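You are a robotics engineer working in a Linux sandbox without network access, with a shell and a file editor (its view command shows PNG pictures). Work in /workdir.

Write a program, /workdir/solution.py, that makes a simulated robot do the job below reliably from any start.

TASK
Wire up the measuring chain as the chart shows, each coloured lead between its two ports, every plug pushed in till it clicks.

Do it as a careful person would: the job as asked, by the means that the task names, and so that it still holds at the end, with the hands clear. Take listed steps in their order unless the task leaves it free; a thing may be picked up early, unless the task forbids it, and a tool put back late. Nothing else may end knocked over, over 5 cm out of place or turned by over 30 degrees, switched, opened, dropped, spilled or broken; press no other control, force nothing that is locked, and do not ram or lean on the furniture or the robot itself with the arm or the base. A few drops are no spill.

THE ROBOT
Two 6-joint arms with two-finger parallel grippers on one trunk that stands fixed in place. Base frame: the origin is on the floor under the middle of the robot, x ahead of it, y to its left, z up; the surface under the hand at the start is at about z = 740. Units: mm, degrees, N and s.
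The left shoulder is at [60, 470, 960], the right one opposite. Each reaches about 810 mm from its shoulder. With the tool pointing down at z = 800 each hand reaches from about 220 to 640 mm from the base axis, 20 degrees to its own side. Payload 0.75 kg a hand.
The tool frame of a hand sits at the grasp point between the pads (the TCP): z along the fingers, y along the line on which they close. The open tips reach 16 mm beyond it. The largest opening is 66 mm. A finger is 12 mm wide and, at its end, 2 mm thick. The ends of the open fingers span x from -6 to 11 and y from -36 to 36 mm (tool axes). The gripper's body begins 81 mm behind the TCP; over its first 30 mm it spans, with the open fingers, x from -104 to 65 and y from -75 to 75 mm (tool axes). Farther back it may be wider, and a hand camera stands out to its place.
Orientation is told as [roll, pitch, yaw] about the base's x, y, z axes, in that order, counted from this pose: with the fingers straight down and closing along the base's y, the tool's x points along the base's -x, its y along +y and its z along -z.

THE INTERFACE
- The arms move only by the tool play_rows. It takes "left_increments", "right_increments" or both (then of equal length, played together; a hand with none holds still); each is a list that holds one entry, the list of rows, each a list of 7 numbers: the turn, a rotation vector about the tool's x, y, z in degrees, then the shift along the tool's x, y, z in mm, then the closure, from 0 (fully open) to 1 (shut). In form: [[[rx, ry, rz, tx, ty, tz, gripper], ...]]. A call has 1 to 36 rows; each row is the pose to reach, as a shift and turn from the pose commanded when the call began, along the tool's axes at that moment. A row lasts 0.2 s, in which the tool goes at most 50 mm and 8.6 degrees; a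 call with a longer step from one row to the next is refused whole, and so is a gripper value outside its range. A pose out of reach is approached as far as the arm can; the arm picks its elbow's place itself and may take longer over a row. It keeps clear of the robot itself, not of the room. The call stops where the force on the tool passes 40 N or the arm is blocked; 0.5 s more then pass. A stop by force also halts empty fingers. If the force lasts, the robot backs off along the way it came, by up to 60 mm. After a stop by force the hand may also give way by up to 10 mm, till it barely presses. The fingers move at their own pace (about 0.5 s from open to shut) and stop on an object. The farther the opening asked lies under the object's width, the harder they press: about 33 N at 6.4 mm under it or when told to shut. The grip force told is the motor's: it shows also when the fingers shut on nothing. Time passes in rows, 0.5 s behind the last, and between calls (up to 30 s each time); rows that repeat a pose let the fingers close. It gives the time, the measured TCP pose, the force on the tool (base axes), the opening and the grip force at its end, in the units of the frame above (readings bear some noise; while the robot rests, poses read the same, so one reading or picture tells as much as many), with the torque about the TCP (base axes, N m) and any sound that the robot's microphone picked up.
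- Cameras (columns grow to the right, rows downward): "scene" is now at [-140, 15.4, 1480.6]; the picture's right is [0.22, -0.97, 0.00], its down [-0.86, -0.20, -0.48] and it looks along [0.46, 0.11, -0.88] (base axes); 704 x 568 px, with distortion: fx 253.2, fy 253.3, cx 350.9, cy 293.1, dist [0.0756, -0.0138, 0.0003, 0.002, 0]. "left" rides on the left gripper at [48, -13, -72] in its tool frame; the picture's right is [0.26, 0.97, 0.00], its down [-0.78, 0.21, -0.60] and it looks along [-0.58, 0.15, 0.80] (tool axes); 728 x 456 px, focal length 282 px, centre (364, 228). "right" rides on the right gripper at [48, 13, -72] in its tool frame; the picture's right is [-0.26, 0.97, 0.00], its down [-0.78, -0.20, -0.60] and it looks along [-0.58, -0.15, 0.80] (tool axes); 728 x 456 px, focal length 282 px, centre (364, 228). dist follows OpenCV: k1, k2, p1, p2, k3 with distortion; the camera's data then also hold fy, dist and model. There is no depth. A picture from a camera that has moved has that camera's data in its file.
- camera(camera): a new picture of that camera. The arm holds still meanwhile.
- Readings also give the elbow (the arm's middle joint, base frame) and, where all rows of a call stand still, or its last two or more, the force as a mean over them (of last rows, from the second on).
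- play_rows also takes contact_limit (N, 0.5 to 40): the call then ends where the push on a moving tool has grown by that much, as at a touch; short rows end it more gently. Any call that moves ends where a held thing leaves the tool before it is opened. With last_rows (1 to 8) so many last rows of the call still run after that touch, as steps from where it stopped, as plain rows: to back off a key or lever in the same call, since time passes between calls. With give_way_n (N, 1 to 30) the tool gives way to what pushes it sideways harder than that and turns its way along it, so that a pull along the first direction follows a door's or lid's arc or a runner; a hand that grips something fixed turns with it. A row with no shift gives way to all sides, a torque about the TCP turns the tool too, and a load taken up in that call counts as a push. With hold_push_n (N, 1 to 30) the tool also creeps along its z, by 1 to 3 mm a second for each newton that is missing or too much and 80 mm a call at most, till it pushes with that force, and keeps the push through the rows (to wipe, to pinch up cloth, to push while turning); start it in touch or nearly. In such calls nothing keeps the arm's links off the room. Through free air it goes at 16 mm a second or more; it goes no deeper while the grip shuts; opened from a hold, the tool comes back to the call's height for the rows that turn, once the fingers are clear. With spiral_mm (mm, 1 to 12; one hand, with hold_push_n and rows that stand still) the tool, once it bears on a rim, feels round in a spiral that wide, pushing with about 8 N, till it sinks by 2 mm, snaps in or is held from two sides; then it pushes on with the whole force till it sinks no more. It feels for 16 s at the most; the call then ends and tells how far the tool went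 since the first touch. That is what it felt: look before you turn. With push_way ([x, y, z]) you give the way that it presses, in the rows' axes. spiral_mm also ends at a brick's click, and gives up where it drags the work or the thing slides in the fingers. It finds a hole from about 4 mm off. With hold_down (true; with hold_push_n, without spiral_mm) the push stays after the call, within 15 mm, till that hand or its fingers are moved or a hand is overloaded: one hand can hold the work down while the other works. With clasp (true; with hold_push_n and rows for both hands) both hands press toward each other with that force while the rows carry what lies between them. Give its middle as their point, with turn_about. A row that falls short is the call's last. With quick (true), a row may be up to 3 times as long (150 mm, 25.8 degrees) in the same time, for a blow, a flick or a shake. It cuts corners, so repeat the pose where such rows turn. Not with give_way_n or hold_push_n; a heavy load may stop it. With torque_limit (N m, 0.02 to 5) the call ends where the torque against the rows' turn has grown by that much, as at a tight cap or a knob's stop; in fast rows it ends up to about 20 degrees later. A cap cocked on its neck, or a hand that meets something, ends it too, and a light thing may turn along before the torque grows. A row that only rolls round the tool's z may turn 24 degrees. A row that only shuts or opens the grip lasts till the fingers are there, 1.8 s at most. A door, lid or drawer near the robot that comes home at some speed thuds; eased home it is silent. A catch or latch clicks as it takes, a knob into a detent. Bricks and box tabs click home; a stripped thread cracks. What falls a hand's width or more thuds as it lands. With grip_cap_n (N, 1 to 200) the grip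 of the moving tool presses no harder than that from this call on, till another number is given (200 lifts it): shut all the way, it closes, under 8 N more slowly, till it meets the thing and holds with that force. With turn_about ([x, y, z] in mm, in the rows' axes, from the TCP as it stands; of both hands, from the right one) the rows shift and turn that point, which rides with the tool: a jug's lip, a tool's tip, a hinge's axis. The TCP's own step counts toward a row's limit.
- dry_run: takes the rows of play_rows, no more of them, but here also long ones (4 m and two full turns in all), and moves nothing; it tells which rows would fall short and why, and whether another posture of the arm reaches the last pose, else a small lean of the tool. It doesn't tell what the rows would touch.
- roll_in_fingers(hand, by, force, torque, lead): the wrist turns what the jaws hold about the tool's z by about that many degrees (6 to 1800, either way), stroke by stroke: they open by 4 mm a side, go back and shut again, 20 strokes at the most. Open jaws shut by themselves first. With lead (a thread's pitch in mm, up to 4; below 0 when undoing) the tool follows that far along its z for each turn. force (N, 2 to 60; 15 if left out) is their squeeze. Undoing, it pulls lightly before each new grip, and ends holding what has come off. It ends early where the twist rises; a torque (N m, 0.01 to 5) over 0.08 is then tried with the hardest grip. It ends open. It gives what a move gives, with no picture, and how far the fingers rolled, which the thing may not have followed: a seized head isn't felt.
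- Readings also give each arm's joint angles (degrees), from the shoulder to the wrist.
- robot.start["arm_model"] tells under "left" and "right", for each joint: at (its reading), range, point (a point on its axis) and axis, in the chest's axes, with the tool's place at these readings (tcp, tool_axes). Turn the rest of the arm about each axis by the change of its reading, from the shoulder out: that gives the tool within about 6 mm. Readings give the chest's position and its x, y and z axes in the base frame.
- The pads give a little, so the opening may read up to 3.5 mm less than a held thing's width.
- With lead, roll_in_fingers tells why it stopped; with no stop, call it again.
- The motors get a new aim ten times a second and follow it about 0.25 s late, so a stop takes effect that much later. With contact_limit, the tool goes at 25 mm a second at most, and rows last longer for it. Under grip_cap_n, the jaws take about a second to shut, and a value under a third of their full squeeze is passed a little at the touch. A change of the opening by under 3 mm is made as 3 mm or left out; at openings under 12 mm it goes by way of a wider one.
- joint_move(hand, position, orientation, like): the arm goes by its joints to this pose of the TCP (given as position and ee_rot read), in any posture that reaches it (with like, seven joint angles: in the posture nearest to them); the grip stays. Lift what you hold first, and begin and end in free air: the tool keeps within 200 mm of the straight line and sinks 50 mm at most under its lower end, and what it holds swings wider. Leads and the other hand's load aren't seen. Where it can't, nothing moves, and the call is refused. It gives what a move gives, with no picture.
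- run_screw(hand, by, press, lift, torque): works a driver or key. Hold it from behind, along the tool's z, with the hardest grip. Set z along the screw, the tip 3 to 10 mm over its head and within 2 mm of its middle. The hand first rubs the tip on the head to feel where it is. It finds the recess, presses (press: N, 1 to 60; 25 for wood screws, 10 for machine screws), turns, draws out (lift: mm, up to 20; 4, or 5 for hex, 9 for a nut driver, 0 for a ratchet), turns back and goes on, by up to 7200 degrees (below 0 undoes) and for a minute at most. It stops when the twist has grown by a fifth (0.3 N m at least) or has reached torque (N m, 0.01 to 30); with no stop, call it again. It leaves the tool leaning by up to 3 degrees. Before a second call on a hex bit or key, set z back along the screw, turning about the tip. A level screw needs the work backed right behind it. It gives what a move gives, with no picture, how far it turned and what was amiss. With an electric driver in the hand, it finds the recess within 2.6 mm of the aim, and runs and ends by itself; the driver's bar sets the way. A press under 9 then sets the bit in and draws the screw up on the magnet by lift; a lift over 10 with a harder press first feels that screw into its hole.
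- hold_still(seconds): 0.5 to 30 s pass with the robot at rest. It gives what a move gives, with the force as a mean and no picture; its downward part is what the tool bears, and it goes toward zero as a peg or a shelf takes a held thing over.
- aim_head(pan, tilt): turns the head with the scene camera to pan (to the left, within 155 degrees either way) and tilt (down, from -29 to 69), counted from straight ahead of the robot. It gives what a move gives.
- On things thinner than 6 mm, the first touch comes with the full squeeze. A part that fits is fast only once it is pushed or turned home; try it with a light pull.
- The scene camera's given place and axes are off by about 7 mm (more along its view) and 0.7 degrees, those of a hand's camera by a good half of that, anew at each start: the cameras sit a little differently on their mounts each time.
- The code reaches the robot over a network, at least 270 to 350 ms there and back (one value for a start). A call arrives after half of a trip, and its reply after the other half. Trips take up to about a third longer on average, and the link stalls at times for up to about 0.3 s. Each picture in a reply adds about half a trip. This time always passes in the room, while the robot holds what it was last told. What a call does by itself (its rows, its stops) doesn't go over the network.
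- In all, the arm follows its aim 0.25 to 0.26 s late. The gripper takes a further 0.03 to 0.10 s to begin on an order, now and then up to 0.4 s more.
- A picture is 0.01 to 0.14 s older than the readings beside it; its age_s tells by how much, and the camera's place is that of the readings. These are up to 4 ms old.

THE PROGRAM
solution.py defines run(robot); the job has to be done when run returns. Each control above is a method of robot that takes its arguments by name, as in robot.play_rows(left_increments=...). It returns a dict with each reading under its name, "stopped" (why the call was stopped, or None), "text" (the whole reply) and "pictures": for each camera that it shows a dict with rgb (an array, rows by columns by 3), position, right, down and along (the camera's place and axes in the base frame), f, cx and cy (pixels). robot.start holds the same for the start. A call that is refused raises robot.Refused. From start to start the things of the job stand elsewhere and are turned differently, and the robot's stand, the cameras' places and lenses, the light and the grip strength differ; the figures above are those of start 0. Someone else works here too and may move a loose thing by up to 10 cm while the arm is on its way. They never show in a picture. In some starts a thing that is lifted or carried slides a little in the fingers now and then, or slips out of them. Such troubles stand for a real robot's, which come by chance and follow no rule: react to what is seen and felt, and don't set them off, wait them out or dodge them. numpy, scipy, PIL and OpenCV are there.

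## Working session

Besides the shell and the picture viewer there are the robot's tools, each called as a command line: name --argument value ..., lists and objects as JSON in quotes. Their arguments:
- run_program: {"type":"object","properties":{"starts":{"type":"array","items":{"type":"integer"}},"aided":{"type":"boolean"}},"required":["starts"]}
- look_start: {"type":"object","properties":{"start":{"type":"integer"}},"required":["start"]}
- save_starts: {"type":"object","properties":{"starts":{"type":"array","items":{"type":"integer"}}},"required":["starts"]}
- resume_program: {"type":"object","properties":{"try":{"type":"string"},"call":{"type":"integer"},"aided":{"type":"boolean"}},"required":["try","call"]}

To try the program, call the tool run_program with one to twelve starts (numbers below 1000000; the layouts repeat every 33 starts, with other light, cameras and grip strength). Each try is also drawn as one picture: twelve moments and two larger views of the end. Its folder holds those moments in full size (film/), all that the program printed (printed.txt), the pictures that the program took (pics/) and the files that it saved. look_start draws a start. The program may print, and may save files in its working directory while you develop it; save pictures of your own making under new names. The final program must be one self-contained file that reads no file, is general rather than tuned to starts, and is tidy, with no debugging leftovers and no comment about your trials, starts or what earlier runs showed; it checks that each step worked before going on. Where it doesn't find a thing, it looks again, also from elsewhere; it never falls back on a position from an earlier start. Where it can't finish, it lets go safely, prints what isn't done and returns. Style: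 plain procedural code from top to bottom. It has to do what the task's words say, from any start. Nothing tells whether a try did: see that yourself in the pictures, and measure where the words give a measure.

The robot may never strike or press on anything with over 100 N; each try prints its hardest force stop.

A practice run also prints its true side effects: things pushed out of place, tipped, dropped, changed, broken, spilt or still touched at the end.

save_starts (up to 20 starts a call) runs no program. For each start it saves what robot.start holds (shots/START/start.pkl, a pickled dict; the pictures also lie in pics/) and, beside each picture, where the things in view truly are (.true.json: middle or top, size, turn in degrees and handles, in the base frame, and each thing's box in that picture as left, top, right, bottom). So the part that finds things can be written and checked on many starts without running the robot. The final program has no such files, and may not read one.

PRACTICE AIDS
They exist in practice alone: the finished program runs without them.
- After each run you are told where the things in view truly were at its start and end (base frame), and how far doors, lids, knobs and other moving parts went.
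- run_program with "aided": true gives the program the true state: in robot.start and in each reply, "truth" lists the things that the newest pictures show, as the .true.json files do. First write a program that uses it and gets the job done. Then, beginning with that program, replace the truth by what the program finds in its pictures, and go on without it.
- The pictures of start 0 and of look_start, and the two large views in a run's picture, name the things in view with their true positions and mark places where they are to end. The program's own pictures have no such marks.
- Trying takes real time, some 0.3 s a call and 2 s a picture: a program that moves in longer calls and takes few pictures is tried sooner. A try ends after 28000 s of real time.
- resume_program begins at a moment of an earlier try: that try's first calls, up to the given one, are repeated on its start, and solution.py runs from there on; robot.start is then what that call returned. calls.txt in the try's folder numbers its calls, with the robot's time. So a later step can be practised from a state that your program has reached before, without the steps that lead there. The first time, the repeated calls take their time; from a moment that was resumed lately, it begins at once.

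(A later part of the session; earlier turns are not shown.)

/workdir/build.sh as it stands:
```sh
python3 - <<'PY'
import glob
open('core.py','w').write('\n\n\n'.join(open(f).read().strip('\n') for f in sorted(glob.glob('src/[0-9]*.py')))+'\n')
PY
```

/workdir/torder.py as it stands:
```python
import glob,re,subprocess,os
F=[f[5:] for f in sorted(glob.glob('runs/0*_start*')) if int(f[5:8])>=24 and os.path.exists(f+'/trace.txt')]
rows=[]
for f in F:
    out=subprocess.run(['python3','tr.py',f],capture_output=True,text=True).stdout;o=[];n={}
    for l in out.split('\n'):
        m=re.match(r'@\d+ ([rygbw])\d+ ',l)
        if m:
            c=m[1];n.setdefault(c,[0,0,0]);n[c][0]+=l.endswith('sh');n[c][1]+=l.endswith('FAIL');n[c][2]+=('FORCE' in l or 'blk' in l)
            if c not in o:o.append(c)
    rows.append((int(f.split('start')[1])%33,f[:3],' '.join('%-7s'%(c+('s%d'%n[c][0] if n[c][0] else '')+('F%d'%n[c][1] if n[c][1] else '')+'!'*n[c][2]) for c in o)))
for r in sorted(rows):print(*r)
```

run_program --starts '[2666,2646,2644,2657,2667,2669,2672,2650,2641,2652,2660,2663]' --aided true

```text
start 2666: the program ran to its end; ended at 1075 s after 451 calls; force stops 0; side effects: none; picture: runs/036_start2666/film.png
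truly, at the start (base frame, mm): red coaxial lead middle [394.0, 238.0, 743.0]; red coaxial plug middle [390.0, 349.0, 747.0], turned 87.0 degrees; red coaxial plug middle [433.0, 361.0, 747.0], turned 38.0 degrees; yellow coaxial lead middle [281.0, -354.0, 743.0]; yellow coaxial plug middle [276.0, -240.0, 747.0], turned 21.0 degrees; yellow coaxial plug middle [320.0, -247.0, 748.0], turned 140.0 degrees; green coaxial lead middle [410.0, 34.0, 748.0]; green coaxial plug middle [402.0, 162.0, 747.0], turned 154.0 degrees; green coaxial plug middle [443.0, 148.0, 747.0], turned 142.0 degrees; blue coaxial lead middle [320.0, -170.0, 743.0]; blue coaxial plug middle [309.0, -63.0, 747.0], turned 12.0 degrees; blue coaxial plug middle [350.0, -80.0, 747.0], turned 0.0 degrees; white coaxial lead middle [453.0, -184.0, 743.0]; white coaxial plug middle [415.0, -64.0, 748.0], turned 164.0 degrees; white coaxial plug middle [458.0, -56.0, 748.0], turned 29.0 degrees
truly, at the end (base frame, mm): red coaxial lead middle [369.0, 145.0, 763.0]; red coaxial plug middle [479.0, 239.0, 783.0], turned 108.0 degrees; red coaxial plug middle [480.0, 21.0, 782.0], turned 26.0 degrees; yellow coaxial lead middle [382.0, 46.0, 760.0]; yellow coaxial plug middle [479.0, 160.0, 781.0], turned -70.0 degrees; yellow coaxial plug middle [479.0, -41.0, 781.0], turned 82.0 degrees; green coaxial lead middle [411.0, -64.0, 770.0]; green coaxial plug middle [480.0, 99.0, 783.0], turned -91.0 degrees; green coaxial plug middle [479.0, -260.0, 783.0], turned 91.0 degrees; blue coaxial lead middle [382.0, -229.0, 766.0]; blue coaxial plug middle [480.0, -119.0, 782.0], turned -90.0 degrees; blue coaxial plug middle [479.0, -320.0, 782.0], turned -104.0 degrees; white coaxial lead middle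 [365.0, -288.0, 761.0]; white coaxial plug middle [480.0, -181.0, 781.0], turned -77.0 degrees; white coaxial plug middle [479.0, -398.0, 782.0], turned -89.0 degrees
All ten plugs have clicked home.

start 2646: the program ran to its end; ended at 1386 s after 591 calls; force stops 0; side effects: none; picture: runs/036_start2646/film.png
truly, at the start (base frame, mm): red coaxial lead middle [371.0, 216.0, 743.0]; red coaxial plug middle [351.0, 328.0, 747.0], turned 73.0 degrees; red coaxial plug middle [392.0, 344.0, 747.0], turned 44.0 degrees; yellow coaxial lead middle [289.0, -379.0, 743.0]; yellow coaxial plug middle [270.0, -267.0, 747.0], turned 30.0 degrees; yellow coaxial plug middle [314.0, -268.0, 747.0], turned 159.0 degrees; green coaxial lead middle [446.0, 11.0, 743.0]; green coaxial plug middle [402.0, 159.0, 747.0], turned -171.0 degrees; green coaxial plug middle [445.0, 171.0, 747.0], turned 36.0 degrees; blue coaxial lead middle [335.0, -138.0, 743.0]; blue coaxial plug middle [317.0, -25.0, 747.0], turned 128.0 degrees; blue coaxial plug middle [361.0, -27.0, 747.0], turned 145.0 degrees; white coaxial lead middle [414.0, -260.0, 743.0]; white coaxial plug middle [399.0, -134.0, 747.0], turned 158.0 degrees; white coaxial plug middle [442.0, -137.0, 747.0], turned 24.0 degrees
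truly, at the end (base frame, mm): red coaxial lead middle [368.0, 145.0, 763.0]; red coaxial plug middle [479.0, 239.0, 783.0], turned 113.0 degrees; red coaxial plug middle [479.0, 22.0, 782.0], turned -85.0 degrees; yellow coaxial lead middle [378.0, 60.0, 761.0]; yellow coaxial plug middle [479.0, 160.0, 781.0], turned -63.0 degrees; yellow coaxial plug middle [480.0, -41.0, 782.0], turned 84.0 degrees; green coaxial lead middle [450.0, -90.0, 774.0]; green coaxial plug middle [480.0, 99.0, 782.0], turned 90.0 degrees; green coaxial plug middle [480.0, -259.0, 782.0], turned -90.0 degrees; blue coaxial lead middle [378.0, -220.0, 765.0]; blue coaxial plug middle [479.0, -119.0, 782.0], turned -92.0 degrees; blue coaxial plug middle [480.0, -321.0, 782.0], turned -90.0 degrees; white coaxial lead middle [365.0, -289.0, 761.0]; white coaxial plug middle [480.0, -181.0, 782.0], turned -61.0 degrees; white coaxial plug middle [479.0, -398.0, 782.0], turned -89.0 degrees
All ten plugs have clicked home.

start 2644: the program ran to its end; ended at 1480 s after 622 calls; force stops 1, the hardest at 40 N; side effects: none; picture: runs/036_start2644/film.png
truly, at the start (base frame, mm): red coaxial lead middle [352.0, 169.0, 743.0]; red coaxial plug middle [356.0, 295.0, 747.0], turned 18.0 degrees; red coaxial plug middle [399.0, 286.0, 747.0], turned 56.0 degrees; yellow coaxial lead middle [366.0, -314.0, 743.0]; yellow coaxial plug middle [349.0, -200.0, 747.0], turned 25.0 degrees; yellow coaxial plug middle [387.0, -203.0, 747.0], turned 162.0 degrees; green coaxial lead middle [486.0, 102.0, 743.0]; green coaxial plug middle [462.0, 255.0, 747.0], turned 179.0 degrees; green coaxial plug middle [505.0, 261.0, 747.0], turned 29.0 degrees; blue coaxial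 lead middle [337.0, -88.0, 743.0]; blue coaxial plug middle [329.0, 26.0, 747.0], turned 94.0 degrees; blue coaxial plug middle [373.0, 20.0, 747.0], turned 148.0 degrees; white coaxial lead middle [441.0, -226.0, 743.0]; white coaxial plug middle [442.0, -99.0, 747.0], turned 153.0 degrees; white coaxial plug middle [485.0, -107.0, 747.0], turned 24.0 degrees
truly, at the end (base frame, mm): red coaxial lead middle [416.0, 231.0, 763.0]; red coaxial plug middle [530.0, 339.0, 783.0], turned 99.0 degrees; red coaxial plug middle [530.0, 122.0, 782.0], turned -88.0 degrees; yellow coaxial lead middle [438.0, 160.0, 766.0]; yellow coaxial plug middle [530.0, 261.0, 782.0], turned -87.0 degrees; yellow coaxial plug middle [530.0, 59.0, 782.0], turned 89.0 degrees; green coaxial lead middle [445.0, 32.0, 767.0]; green coaxial plug middle [529.0, 198.0, 782.0], turned -93.0 degrees; green coaxial plug middle [529.0, -158.0, 782.0], turned -93.0 degrees; blue coaxial lead middle [429.0, -121.0, 763.0]; blue coaxial plug middle [530.0, -19.0, 782.0], turned 84.0 degrees; blue coaxial plug middle [530.0, -221.0, 782.0], turned -91.0 degrees; white coaxial lead middle [416.0, -190.0, 761.0]; white coaxial plug middle [530.0, -81.0, 782.0], turned 87.0 degrees; white coaxial plug middle [530.0, -299.0, 782.0], turned -93.0 degrees
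All ten plugs have clicked home.

start 2657: the program ran to its end; ended at 1065 s after 428 calls; force stops 0; side effects: none; picture: runs/036_start2657/film.png
truly, at the start (base frame, mm): red coaxial lead middle [457.0, 134.0, 743.0]; red coaxial plug middle [363.0, 219.0, 747.0], turned 67.0 degrees; red coaxial plug middle [397.0, 246.0, 747.0], turned 143.0 degrees; yellow coaxial lead middle [329.0, -401.0, 743.0]; yellow coaxial plug middle [316.0, -287.0, 747.0], turned 27.0 degrees; yellow coaxial plug middle [360.0, -290.0, 747.0], turned 156.0 degrees; green coaxial lead middle [502.0, 169.0, 745.0]; green coaxial plug middle [461.0, 312.0, 747.0], turned -168.0 degrees; green coaxial plug middle [501.0, 330.0, 747.0], turned -167.0 degrees; blue coaxial lead middle [377.0, -112.0, 743.0]; blue coaxial plug middle [364.0, 2.0, 747.0], turned 118.0 degrees; blue coaxial plug middle [408.0, -2.0, 747.0], turned 146.0 degrees; white coaxial lead middle [502.0, -310.0, 743.0]; white coaxial plug middle [461.0, -191.0, 747.0], turned -178.0 degrees; white coaxial plug middle [504.0, -182.0, 747.0], turned 23.0 degrees
truly, at the end (base frame, mm): red coaxial lead middle [416.0, 129.0, 766.0]; red coaxial plug middle [530.0, 240.0, 782.0], turned -93.0 degrees; red coaxial plug middle [529.0, 21.0, 783.0], turned -100.0 degrees; yellow coaxial lead middle [428.0, 59.0, 762.0]; yellow coaxial plug middle [529.0, 160.0, 782.0], turned -76.0 degrees; yellow coaxial plug middle [529.0, -40.0, 782.0], turned -94.0 degrees; green coaxial lead middle [440.0, -78.0, 775.0]; green coaxial plug middle [530.0, 99.0, 782.0], turned 89.0 degrees; green coaxial plug middle [530.0, -259.0, 782.0], turned 89.0 degrees; blue coaxial lead middle [445.0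, -220.0, 776.0]; blue coaxial plug middle [529.0, -119.0, 781.0], turned 76.0 degrees; blue coaxial plug middle [530.0, -321.0, 782.0], turned 80.0 degrees; white coaxial lead middle [473.0, -299.0, 782.0]; white coaxial plug middle [530.0, -181.0, 782.0], turned 91.0 degrees; white coaxial plug middle [529.0, -399.0, 783.0], turned 99.0 degrees
All ten plugs have clicked home.

start 2667: the program ran to its end; ended at 1247 s after 537 calls; force stops 0; side effects: none; picture: runs/036_start2667/film.png
truly, at the start (base frame, mm): red coaxial lead middle [382.0, 308.0, 749.0]; red coaxial plug middle [327.0, 421.0, 747.0], turned -169.0 degrees; red coaxial plug middle [370.0, 431.0, 747.0], turned 43.0 degrees; yellow coaxial lead middle [283.0, -245.0, 743.0]; yellow coaxial plug middle [273.0, -132.0, 747.0], turned 25.0 degrees; yellow coaxial plug middle [317.0, -136.0, 747.0], turned 155.0 degrees; green coaxial lead middle [351.0, 194.0, 743.0]; green coaxial plug middle [389.0, 348.0, 748.0], turned 18.0 degrees; green coaxial plug middle [430.0, 331.0, 747.0], turned 17.0 degrees; blue coaxial lead middle [326.0, 34.0, 745.0]; blue coaxial plug middle [299.0, 144.0, 748.0], turned -135.0 degrees; blue coaxial plug middle [345.0, 148.0, 748.0], turned -132.0 degrees; white coaxial lead middle [463.0, -234.0, 743.0]; white coaxial plug middle [430.0, -118.0, 747.0], turned -172.0 degrees; white coaxial plug middle [471.0, -104.0, 747.0], turned 27.0 degrees
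truly, at the end (base frame, mm): red coaxial lead middle [367.0, 228.0, 765.0]; red coaxial plug middle [480.0, 339.0, 782.0], turned 91.0 degrees; red coaxial plug middle [480.0, 122.0, 782.0], turned 87.0 degrees; yellow coaxial lead middle [378.0, 151.0, 767.0]; yellow coaxial plug middle [479.0, 260.0, 782.0], turned 100.0 degrees; yellow coaxial plug middle [479.0, 59.0, 782.0], turned 85.0 degrees; green coaxial lead middle [359.0, 39.0, 766.0]; green coaxial plug middle [480.0, -159.0, 782.0], turned 88.0 degrees; green coaxial plug middle [479.0, 200.0, 782.0], turned 89.0 degrees; blue coaxial lead middle [381.0, -118.0, 763.0]; blue coaxial plug middle [480.0, -19.0, 782.0], turned 90.0 degrees; blue coaxial plug middle [480.0, -221.0, 782.0], turned -90.0 degrees; white coaxial lead middle [367.0, -182.0, 761.0]; white coaxial plug middle [480.0, -82.0, 782.0], turned -85.0 degrees; white coaxial plug middle [479.0, -299.0, 782.0], turned -90.0 degrees
All ten plugs have clicked home.

start 2669: the program ran to its end; ended at 1159 s after 487 calls; force stops 0; side effects: none; picture: runs/036_start2669/film.png
truly, at the start (base frame, mm): red coaxial lead middle [288.0, 216.0, 743.0]; red coaxial plug middle [266.0, 340.0, 747.0], turned 22.0 degrees; red coaxial plug middle [310.0, 340.0, 747.0], turned 124.0 degrees; yellow coaxial lead middle [216.0, -296.0, 745.0]; yellow coaxial plug middle [236.0, -185.0, 747.0], turned -170.0 degrees; green coaxial lead middle [370.0, 91.0, 743.0]; green coaxial plug middle [367.0, 246.0, 747.0], turned 157.0 degrees; green coaxial plug middle [410.0, 236.0, 747.0], turned 0.0 degrees; blue coaxial lead middle [284.0, -110.0, 743.0]; blue coaxial plug middle [294.0, -3.0, 747.0], turned 96.0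 degrees; blue coaxial plug middle [334.0, -22.0, 748.0], turned 32.0 degrees; white coaxial lead middle [325.0, -238.0, 743.0]; white coaxial plug middle [362.0, -117.0, 747.0], turned 129.0 degrees; white coaxial plug middle [401.0, -136.0, 747.0], turned 59.0 degrees; wiring chart middle [693.0, -73.0, 898.0], turned -92.0 degrees
truly, at the end (base frame, mm): red coaxial lead middle [315.0, 177.0, 767.0]; red coaxial plug middle [429.0, 289.0, 783.0], turned 105.0 degrees; red coaxial plug middle [430.0, 71.0, 782.0], turned -95.0 degrees; yellow coaxial lead middle [329.0, 109.0, 765.0]; yellow coaxial plug middle [430.0, 9.0, 782.0], turned -91.0 degrees; yellow coaxial plug middle [429.0, 210.0, 782.0], turned -94.0 degrees; green coaxial lead middle [371.0, -24.0, 775.0]; green coaxial plug middle [429.0, 149.0, 783.0], turned -92.0 degrees; green coaxial plug middle [430.0, -209.0, 782.0], turned -91.0 degrees; blue coaxial lead middle [332.0, -174.0, 765.0]; blue coaxial plug middle [430.0, -69.0, 782.0], turned -90.0 degrees; blue coaxial plug middle [430.0, -271.0, 782.0], turned -89.0 degrees; white coaxial lead middle [316.0, -239.0, 761.0]; white coaxial plug middle [430.0, -131.0, 782.0], turned -86.0 degrees; white coaxial plug middle [429.0, -348.0, 782.0], turned -89.0 degrees
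All ten plugs have clicked home.

start 2672: the program ran to its end; ended at 968 s after 419 calls; force stops 0; side effects: none; picture: runs/036_start2672/film.png
truly, at the start (base frame, mm): red coaxial lead middle [265.0, 319.0, 743.0]; red coaxial plug middle [225.0, 439.0, 747.0], turned 38.0 degrees; red coaxial plug middle [269.0, 445.0, 747.0], turned 76.0 degrees; yellow coaxial lead middle [257.0, -241.0, 743.0]; yellow coaxial plug middle [223.0, -131.0, 747.0], turned 38.0 degrees; yellow coaxial plug middle [267.0, -127.0, 747.0], turned 166.0 degrees; green coaxial lead middle [334.0, 122.0, 743.0]; green coaxial plug middle [365.0, 277.0, 747.0], turned 144.0 degrees; green coaxial plug middle [407.0, 262.0, 747.0], turned 19.0 degrees; blue coaxial lead middle [225.0, -25.0, 743.0]; blue coaxial plug middle [215.0, 89.0, 747.0], turned 121.0 degrees; blue coaxial plug middle [259.0, 84.0, 747.0], turned 142.0 degrees; white coaxial lead middle [367.0, -132.0, 743.0]; white coaxial plug middle [362.0, -6.0, 747.0], turned 153.0 degrees; white coaxial plug middle [405.0, -11.0, 747.0], turned 21.0 degrees
truly, at the end (base frame, mm): red coaxial lead middle [316.0, 230.0, 764.0]; red coaxial plug middle [429.0, 339.0, 783.0], turned -139.0 degrees; red coaxial plug middle [430.0, 122.0, 782.0], turned -91.0 degrees; yellow coaxial lead middle [330.0, 152.0, 762.0]; yellow coaxial plug middle [429.0, 260.0, 782.0], turned 91.0 degrees; yellow coaxial plug middle [429.0, 59.0, 781.0], turned 76.0 degrees; green coaxial lead middle [346.0, 37.0, 780.0]; green coaxial plug middle [430.0, 199.0, 782.0], turned -90.0 degrees; green coaxial plug middle [429.0, -159.0, 782.0], turned 90.0 degrees; blue coaxial lead middle [328.0, -121.0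, 766.0]; blue coaxial plug middle [430.0, -19.0, 782.0], turned -90.0 degrees; blue coaxial plug middle [430.0, -221.0, 782.0], turned 89.0 degrees; white coaxial lead middle [316.0, -190.0, 761.0]; white coaxial plug middle [430.0, -81.0, 782.0], turned -87.0 degrees; white coaxial plug middle [430.0, -299.0, 782.0], turned -82.0 degrees
All ten plugs have clicked home.

start 2650: the program ran to its end; ended at 1204 s after 489 calls; force stops 0; side effects: none; picture: runs/036_start2650/film.png
truly, at the start (base frame, mm): red coaxial lead middle [348.0, 297.0, 743.0]; red coaxial plug middle [369.0, 422.0, 747.0], turned 10.0 degrees; red coaxial plug middle [411.0, 407.0, 747.0], turned 48.0 degrees; yellow coaxial lead middle [408.0, -319.0, 743.0]; yellow coaxial plug middle [327.0, -237.0, 747.0], turned 64.0 degrees; yellow coaxial plug middle [364.0, -213.0, 747.0], turned -166.0 degrees; green coaxial lead middle [466.0, 64.0, 743.0]; green coaxial plug middle [460.0, 191.0, 747.0], turned -176.0 degrees; green coaxial plug middle [503.0, 200.0, 747.0], turned 63.0 degrees; blue coaxial lead middle [433.0, -117.0, 743.0]; blue coaxial plug middle [455.0, -36.0, 748.0], turned 160.0 degrees; blue coaxial plug middle [499.0, -28.0, 748.0], turned 110.0 degrees; white coaxial lead middle [486.0, -286.0, 743.0]; white coaxial plug middle [430.0, -172.0, 748.0], turned 176.0 degrees; white coaxial plug middle [472.0, -160.0, 747.0], turned 42.0 degrees
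truly, at the end (base frame, mm): red coaxial lead middle [416.0, 182.0, 762.0]; red coaxial plug middle [530.0, 289.0, 782.0], turned -27.0 degrees; red coaxial plug middle [530.0, 72.0, 782.0], turned -89.0 degrees; yellow coaxial lead middle [429.0, 111.0, 763.0]; yellow coaxial plug middle [530.0, 211.0, 782.0], turned -96.0 degrees; yellow coaxial plug middle [530.0, 9.0, 782.0], turned -89.0 degrees; green coaxial lead middle [511.0, -5.0, 782.0]; green coaxial plug middle [529.0, 149.0, 781.0], turned 77.0 degrees; green coaxial plug middle [529.0, -209.0, 783.0], turned -99.0 degrees; blue coaxial lead middle [434.0, -154.0, 764.0]; blue coaxial plug middle [529.0, -70.0, 782.0], turned 91.0 degrees; blue coaxial plug middle [529.0, -271.0, 782.0], turned 91.0 degrees; white coaxial lead middle [416.0, -243.0, 761.0]; white coaxial plug middle [530.0, -132.0, 782.0], turned -80.0 degrees; white coaxial plug middle [529.0, -349.0, 782.0], turned 2.0 degrees
All ten plugs have clicked home.

start 2641: the program ran to its end; ended at 1336 s after 550 calls; force stops 0; side effects: none; picture: runs/036_start2641/film.png
truly, at the start (base frame, mm): red coaxial lead middle [239.0, 195.0, 743.0]; red coaxial plug middle [239.0, 322.0, 747.0], turned 20.0 degrees; red coaxial plug middle [283.0, 314.0, 747.0], turned 58.0 degrees; yellow coaxial lead middle [243.0, -346.0, 743.0]; yellow coaxial plug middle [240.0, -231.0, 747.0], turned 22.0 degrees; yellow coaxial plug middle [283.0, -239.0, 747.0], turned 151.0 degrees; green coaxial lead middle [375.0, 96.0, 743.0]; green coaxial plug middle [360.0, 253.0, 747.0], turned 164.0 degrees; green coaxial plug middle [404.0, 252.0, 747.0], turned 27.0 degrees; blue coaxial lead middle [243.0, -74.0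, 743.0]; blue coaxial plug middle [228.0, 40.0, 747.0], turned 118.0 degrees; blue coaxial plug middle [272.0, 37.0, 747.0], turned 147.0 degrees; white coaxial lead middle [373.0, -260.0, 743.0]; white coaxial plug middle [347.0, -137.0, 747.0], turned 162.0 degrees; white coaxial plug middle [391.0, -135.0, 747.0], turned 30.0 degrees; wiring chart middle [713.0, -132.0, 898.0], turned -93.0 degrees
truly, at the end (base frame, mm): red coaxial lead middle [316.0, 130.0, 763.0]; red coaxial plug middle [430.0, 239.0, 782.0], turned -95.0 degrees; red coaxial plug middle [430.0, 21.0, 782.0], turned -84.0 degrees; yellow coaxial lead middle [328.0, 61.0, 764.0]; yellow coaxial plug middle [430.0, 161.0, 782.0], turned 89.0 degrees; yellow coaxial plug middle [430.0, -40.0, 782.0], turned 86.0 degrees; green coaxial lead middle [303.0, -82.0, 757.0]; green coaxial plug middle [430.0, 99.0, 782.0], turned -13.0 degrees; green coaxial plug middle [430.0, -259.0, 782.0], turned -90.0 degrees; blue coaxial lead middle [357.0, -234.0, 775.0]; blue coaxial plug middle [430.0, -119.0, 782.0], turned 91.0 degrees; blue coaxial plug middle [430.0, -321.0, 782.0], turned 90.0 degrees; white coaxial lead middle [316.0, -290.0, 760.0]; white coaxial plug middle [430.0, -181.0, 782.0], turned -88.0 degrees; white coaxial plug middle [429.0, -399.0, 781.0], turned -82.0 degrees
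All ten plugs have clicked home.

start 2652: the program ran to its end; ended at 1097 s after 457 calls; force stops 0; side effects: none; picture: runs/036_start2652/film.png
truly, at the start (base frame, mm): red coaxial lead middle [323.0, 214.0, 745.0]; red coaxial plug middle [286.0, 299.0, 747.0], turned 155.0 degrees; red coaxial plug middle [326.0, 317.0, 747.0], turned 62.0 degrees; yellow coaxial lead middle [253.0, -222.0, 743.0]; yellow coaxial plug middle [275.0, -110.0, 747.0], turned 1.0 degrees; yellow coaxial plug middle [316.0, -126.0, 747.0], turned 135.0 degrees; green coaxial lead middle [412.0, 200.0, 743.0]; green coaxial plug middle [399.0, 360.0, 747.0], turned 161.0 degrees; green coaxial plug middle [442.0, 351.0, 747.0], turned 8.0 degrees; blue coaxial lead middle [306.0, 35.0, 743.0]; blue coaxial plug middle [295.0, 148.0, 748.0], turned 143.0 degrees; blue coaxial plug middle [339.0, 144.0, 748.0], turned 23.0 degrees; white coaxial lead middle [447.0, -224.0, 743.0]; white coaxial plug middle [384.0, -118.0, 747.0], turned -163.0 degrees; white coaxial plug middle [424.0, -98.0, 747.0], turned 38.0 degrees
truly, at the end (base frame, mm): red coaxial lead middle [376.0, 238.0, 772.0]; red coaxial plug middle [479.0, 338.0, 783.0], turned 103.0 degrees; red coaxial plug middle [479.0, 122.0, 782.0], turned 94.0 degrees; yellow coaxial lead middle [378.0, 150.0, 763.0]; yellow coaxial plug middle [479.0, 260.0, 782.0], turned 92.0 degrees; yellow coaxial plug middle [479.0, 59.0, 781.0], turned 78.0 degrees; green coaxial lead middle [380.0, 34.0, 767.0]; green coaxial plug middle [480.0, 199.0, 782.0], turned -89.0 degrees; green coaxial plug middle [479.0, -159.0, 782.0], turned 91.0 degrees; blue coaxial lead middle [381.0, -108.0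, 766.0]; blue coaxial plug middle [480.0, -20.0, 782.0], turned 83.0 degrees; blue coaxial plug middle [479.0, -222.0, 782.0], turned -90.0 degrees; white coaxial lead middle [366.0, -187.0, 761.0]; white coaxial plug middle [479.0, -82.0, 782.0], turned 89.0 degrees; white coaxial plug middle [480.0, -299.0, 782.0], turned 52.0 degrees
All ten plugs have clicked home.

start 2660: the program ran to its end; ended at 1611 s after 673 calls; force stops 0; side effects: none; picture: runs/036_start2660/film.png
truly, at the start (base frame, mm): red coaxial lead middle [355.0, 231.0, 743.0]; red coaxial plug middle [316.0, 339.0, 747.0], turned 95.0 degrees; red coaxial plug middle [354.0, 361.0, 747.0], turned 52.0 degrees; yellow coaxial lead middle [311.0, -383.0, 743.0]; yellow coaxial plug middle [300.0, -270.0, 747.0], turned 26.0 degrees; yellow coaxial plug middle [344.0, -274.0, 747.0], turned 155.0 degrees; green coaxial lead middle [395.0, 86.0, 743.0]; green coaxial plug middle [400.0, 244.0, 747.0], turned 158.0 degrees; green coaxial plug middle [443.0, 237.0, 747.0], turned 32.0 degrees; blue coaxial lead middle [414.0, -169.0, 743.0]; blue coaxial plug middle [343.0, -79.0, 747.0], turned 105.0 degrees; blue coaxial plug middle [383.0, -60.0, 747.0], turned -166.0 degrees; white coaxial lead middle [468.0, -234.0, 765.0]; white coaxial plug middle [410.0, -124.0, 748.0], turned -150.0 degrees; white coaxial plug middle [444.0, -115.0, 748.0], turned -159.0 degrees; wiring chart middle [761.0, -73.0, 898.0], turned -98.0 degrees
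truly, at the end (base frame, mm): red coaxial lead middle [368.0, 143.0, 763.0]; red coaxial plug middle [480.0, 239.0, 782.0], turned 89.0 degrees; red coaxial plug middle [480.0, 21.0, 782.0], turned -58.0 degrees; yellow coaxial lead middle [378.0, 61.0, 764.0]; yellow coaxial plug middle [479.0, 160.0, 782.0], turned 91.0 degrees; yellow coaxial plug middle [480.0, -41.0, 782.0], turned -84.0 degrees; green coaxial lead middle [402.0, -101.0, 770.0]; green coaxial plug middle [480.0, 99.0, 782.0], turned 93.0 degrees; green coaxial plug middle [480.0, -259.0, 782.0], turned 90.0 degrees; blue coaxial lead middle [379.0, -221.0, 766.0]; blue coaxial plug middle [480.0, -321.0, 782.0], turned -85.0 degrees; blue coaxial plug middle [480.0, -120.0, 782.0], turned 92.0 degrees; white coaxial lead middle [388.0, -290.0, 763.0]; white coaxial plug middle [479.0, -398.0, 782.0], turned -90.0 degrees; white coaxial plug middle [480.0, -181.0, 782.0], turned -72.0 degrees
All ten plugs have clicked home.

start 2663: the program ran to its end; ended at 1270 s after 538 calls; force stops 0; side effects: none; picture: runs/036_start2663/film.png
truly, at the start (base frame, mm): red coaxial lead middle [282.0, 138.0, 743.0]; red coaxial plug middle [246.0, 259.0, 747.0], turned 28.0 degrees; red coaxial plug middle [290.0, 264.0, 747.0], turned 160.0 degrees; yellow coaxial lead middle [241.0, -339.0, 743.0]; yellow coaxial plug middle [258.0, -226.0, 748.0], turned 106.0 degrees; yellow coaxial plug middle [299.0, -240.0, 748.0], turned 49.0 degrees; green coaxial lead middle [309.0, 205.0, 744.0]; green coaxial plug middle [321.0, 359.0, 747.0], turned 151.0 degrees; green coaxial plug middle [364.0, 350.0, 747.0], turned 16.0 degrees; blue coaxial lead middle [276.0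, -170.0, 747.0]; blue coaxial plug middle [249.0, -82.0, 747.0], turned 154.0 degrees; blue coaxial plug middle [293.0, -81.0, 747.0], turned 37.0 degrees; white coaxial lead middle [352.0, -292.0, 743.0]; white coaxial plug middle [337.0, -166.0, 747.0], turned 167.0 degrees; white coaxial plug middle [381.0, -169.0, 747.0], turned 25.0 degrees; wiring chart middle [697.0, -29.0, 898.0], turned -81.0 degrees
truly, at the end (base frame, mm): red coaxial lead middle [316.0, 181.0, 766.0]; red coaxial plug middle [430.0, 289.0, 783.0], turned 106.0 degrees; red coaxial plug middle [430.0, 71.0, 782.0], turned -122.0 degrees; yellow coaxial lead middle [329.0, 111.0, 761.0]; yellow coaxial plug middle [430.0, 211.0, 782.0], turned 91.0 degrees; yellow coaxial plug middle [429.0, 10.0, 781.0], turned -35.0 degrees; green coaxial lead middle [325.0, -52.0, 784.0]; green coaxial plug middle [429.0, 149.0, 782.0], turned -89.0 degrees; green coaxial plug middle [429.0, -209.0, 781.0], turned -96.0 degrees; blue coaxial lead middle [340.0, -174.0, 771.0]; blue coaxial plug middle [430.0, -70.0, 782.0], turned -116.0 degrees; blue coaxial plug middle [429.0, -270.0, 782.0], turned 85.0 degrees; white coaxial lead middle [316.0, -242.0, 762.0]; white coaxial plug middle [429.0, -132.0, 782.0], turned 83.0 degrees; white coaxial plug middle [429.0, -349.0, 782.0], turned -95.0 degrees
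All ten plugs have clicked home.
```

```bash
cd /workdir && sh build.sh && cp core.py solution.py && cp -r src src_036 && python3 torder.py | grep 036; python3 tr.py 036_start2644 036_start2660 036_start2646 036_start2641 036_start2663 | grep -v "p7X  pressed\|p[2-6] ok$"
```

```text
1 036 ys1     w       bs2F1   gs2     r      
4 036 ys1     w       b       gs3F1!  r      
6 036 ys1     w       b       gs2F6   r      
10 036 ys2     w       b       gs1     r      
12 036 ys1     w       bF1     gs1     r      
17 036 b       ys1     w       gs1     r      
20 036 ys1F2   ws4     bs2     gs2     r      
23 036 ys2     ws1     b       gs1     rs1    
26 036 ys1     w       b       gs1     rs1    
27 036 ys1     ws1     bs1     gs1     rs1    
29 036 ys1F1   ws1     b       gs1F1   r      
32 036 ys1     w       b       gs1     r      
== 036_start2644
@70 y2 R P(-195,-224,89) l30 $3.1 >(-140,75,80) sh
@272 g3 L P(-82,228,97) l20 $0.9 #281FORCE FAIL
@295 g3 L C(-66,197,455) l20 $4.6 36.9>(-120,350,100) w4.1 sh
@352 g8 L P(-55,285,58) l15 r-8 $4.2 >(-200,-75,-80) sh
@376 g8 L P(-225,-31,251) l15 $2.4 >(-140,-25,20) sh

== 036_start2660
@70 y2 R P(-196,-195,87) l0 $3.0 >(-200,125,60) sh
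@122 y5 R P(-157,-8,275) l32 $4.2 w0.0! FAIL
@143 y5 R P(-154,12,279) l26 $4.5 w0.0! FAIL
@196 w10 R C(-44,-97,465) l0 $5.0 54.9>(-120,-250,80) w4.0 sh
@218 w10 R C(-148,-257,405) l0 $5.4 36.9>(-180,-150,100) w4.0 sh
@241 w10 R C(-174,-191,432) l0 $4.9 36.9>(-200,-25,120) w4.0 sh
@294 w7 R P(-65,-261,56) l30 $2.7 >(-100,-175,100) sh
@376 b6 R C(-249,-189,176) l20 $5.0 36.9>(-80,-25,60) w3.3 sh
@398 b6 R C(-125,2,437) l20 $5.4 54.9>(-100,-75,80) w2.3 sh
@453 g8 L P(-52,313,80) t-25 l30 $4.0 >(-160,0,-80) sh
@506 g3 L C(-127,184,439) l20 $5.2 54.9>(-80,175,60) w3.3 sh

== 036_start2646
@70 y2 R P(-224,-192,88) l0 $2.9 >(-200,125,59) sh
@279 g8 R C(-46,6,423) l0 $11.3 270.9>(-140,0,79) UNSEEN w16.9! FAIL
@296 g8 R C(-44,5,424) l20 $12.8 270.9>(-120,-25,79) UNSEEN w17.4! FAIL
@313 g8 L C(-33,193,476) t40 l-20 $6.7 54.9>(-180,25,99) w3.6 sh
@335 g8 R P(-212,-54,218) l26 r7 $1.8 FAIL
@388 g3 R C(-133,165,458) l20 $5.4 54.9>(-100,175,79) w0.0! FAIL
@411 g3 R P(-73,-198,205) t180 l0 $4.7 >(-200,25,-121) UNSEEN w26.0! FAIL
@428 g3 R P(-73,-200,208) t-155 l15 $6.4 >(-200,25,-121) UNSEEN w34.1! FAIL
@445 g3 L C(-138,176,453) l20 $5.9 36.9>(-200,25,-121) w3.9 sh
  inport white 7 0.52
== 036_start2641
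@70 y2 R P(-206,-157,81) l15 r15 $4.8 >(-80,150,60) sh
@215 b9 R C(-135,45,465) l20 $6.0 108.9>(-120,-225,100) w3.7 sh
@237 b9 R P(-130,-213,106) l26 $1.2 FAIL
@287 b6 R P(-247,-148,145) t25 l30 $3.6 >(-100,-50,0) sh
@343 g8 L P(-41,326,88) t-25 l30 r-8 $4.8 >(-120,-25,-80) sh
@398 g3 R C(-133,160,432) l20 $4.6 36.9>(-80,175,60) w3.3 sh

== 036_start2663
@70 y2 R P(-188,-200,70) l0 $2.8 >(-100,50,40) sh
@122 y5 L C(-215,155,647) t40 l-20 $7.3 54.9>(-160,175,-100) w3.7 sh
@205 w7 R C(-151,-179,409) l0 $4.9 54.9>(-100,-225,100) w3.7 sh
@316 g8 L P(-82,375,79) l15 $3.3 >(-160,25,-60) sh
@431 r1 L P(-240,301,96) t-155 l-30 r-15 $5.6 >(-100,350,40) sh
```

```bash
cd /workdir && cmp core.py solution.py && echo same && wc -l solution.py && ls runs | tail -20 && python3 lint.py core.py
```

```text
same
1757 solution.py
034_start1997
034_start1999
034_start2006
034_start2007
034_start2008
034_start2009
034_start2012
035_start1997
036_start2641
036_start2644
036_start2646
036_start2650
036_start2652
036_start2657
036_start2660
036_start2663
036_start2666
036_start2667
036_start2669
036_start2672
unused run
undefined set()
state keys {'shifts': 2, 'clicked': 5, 'mount': 2, 'rough row': 2, 'goal': 13, 'seated': 11, 'closure': 3, 'robot': 2, 'clicks': 5, 'failures': 5, 'row': 17, 'tugged': 4, 'sightings': 4, 'grey': 2, 'aim': 7, 'doubtful': 10, 'reply': 5, 'errors': 8, 'presses': 6}
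1758 lines; over 120/140/150: [54, 0, 0] 130
blank runs []
```

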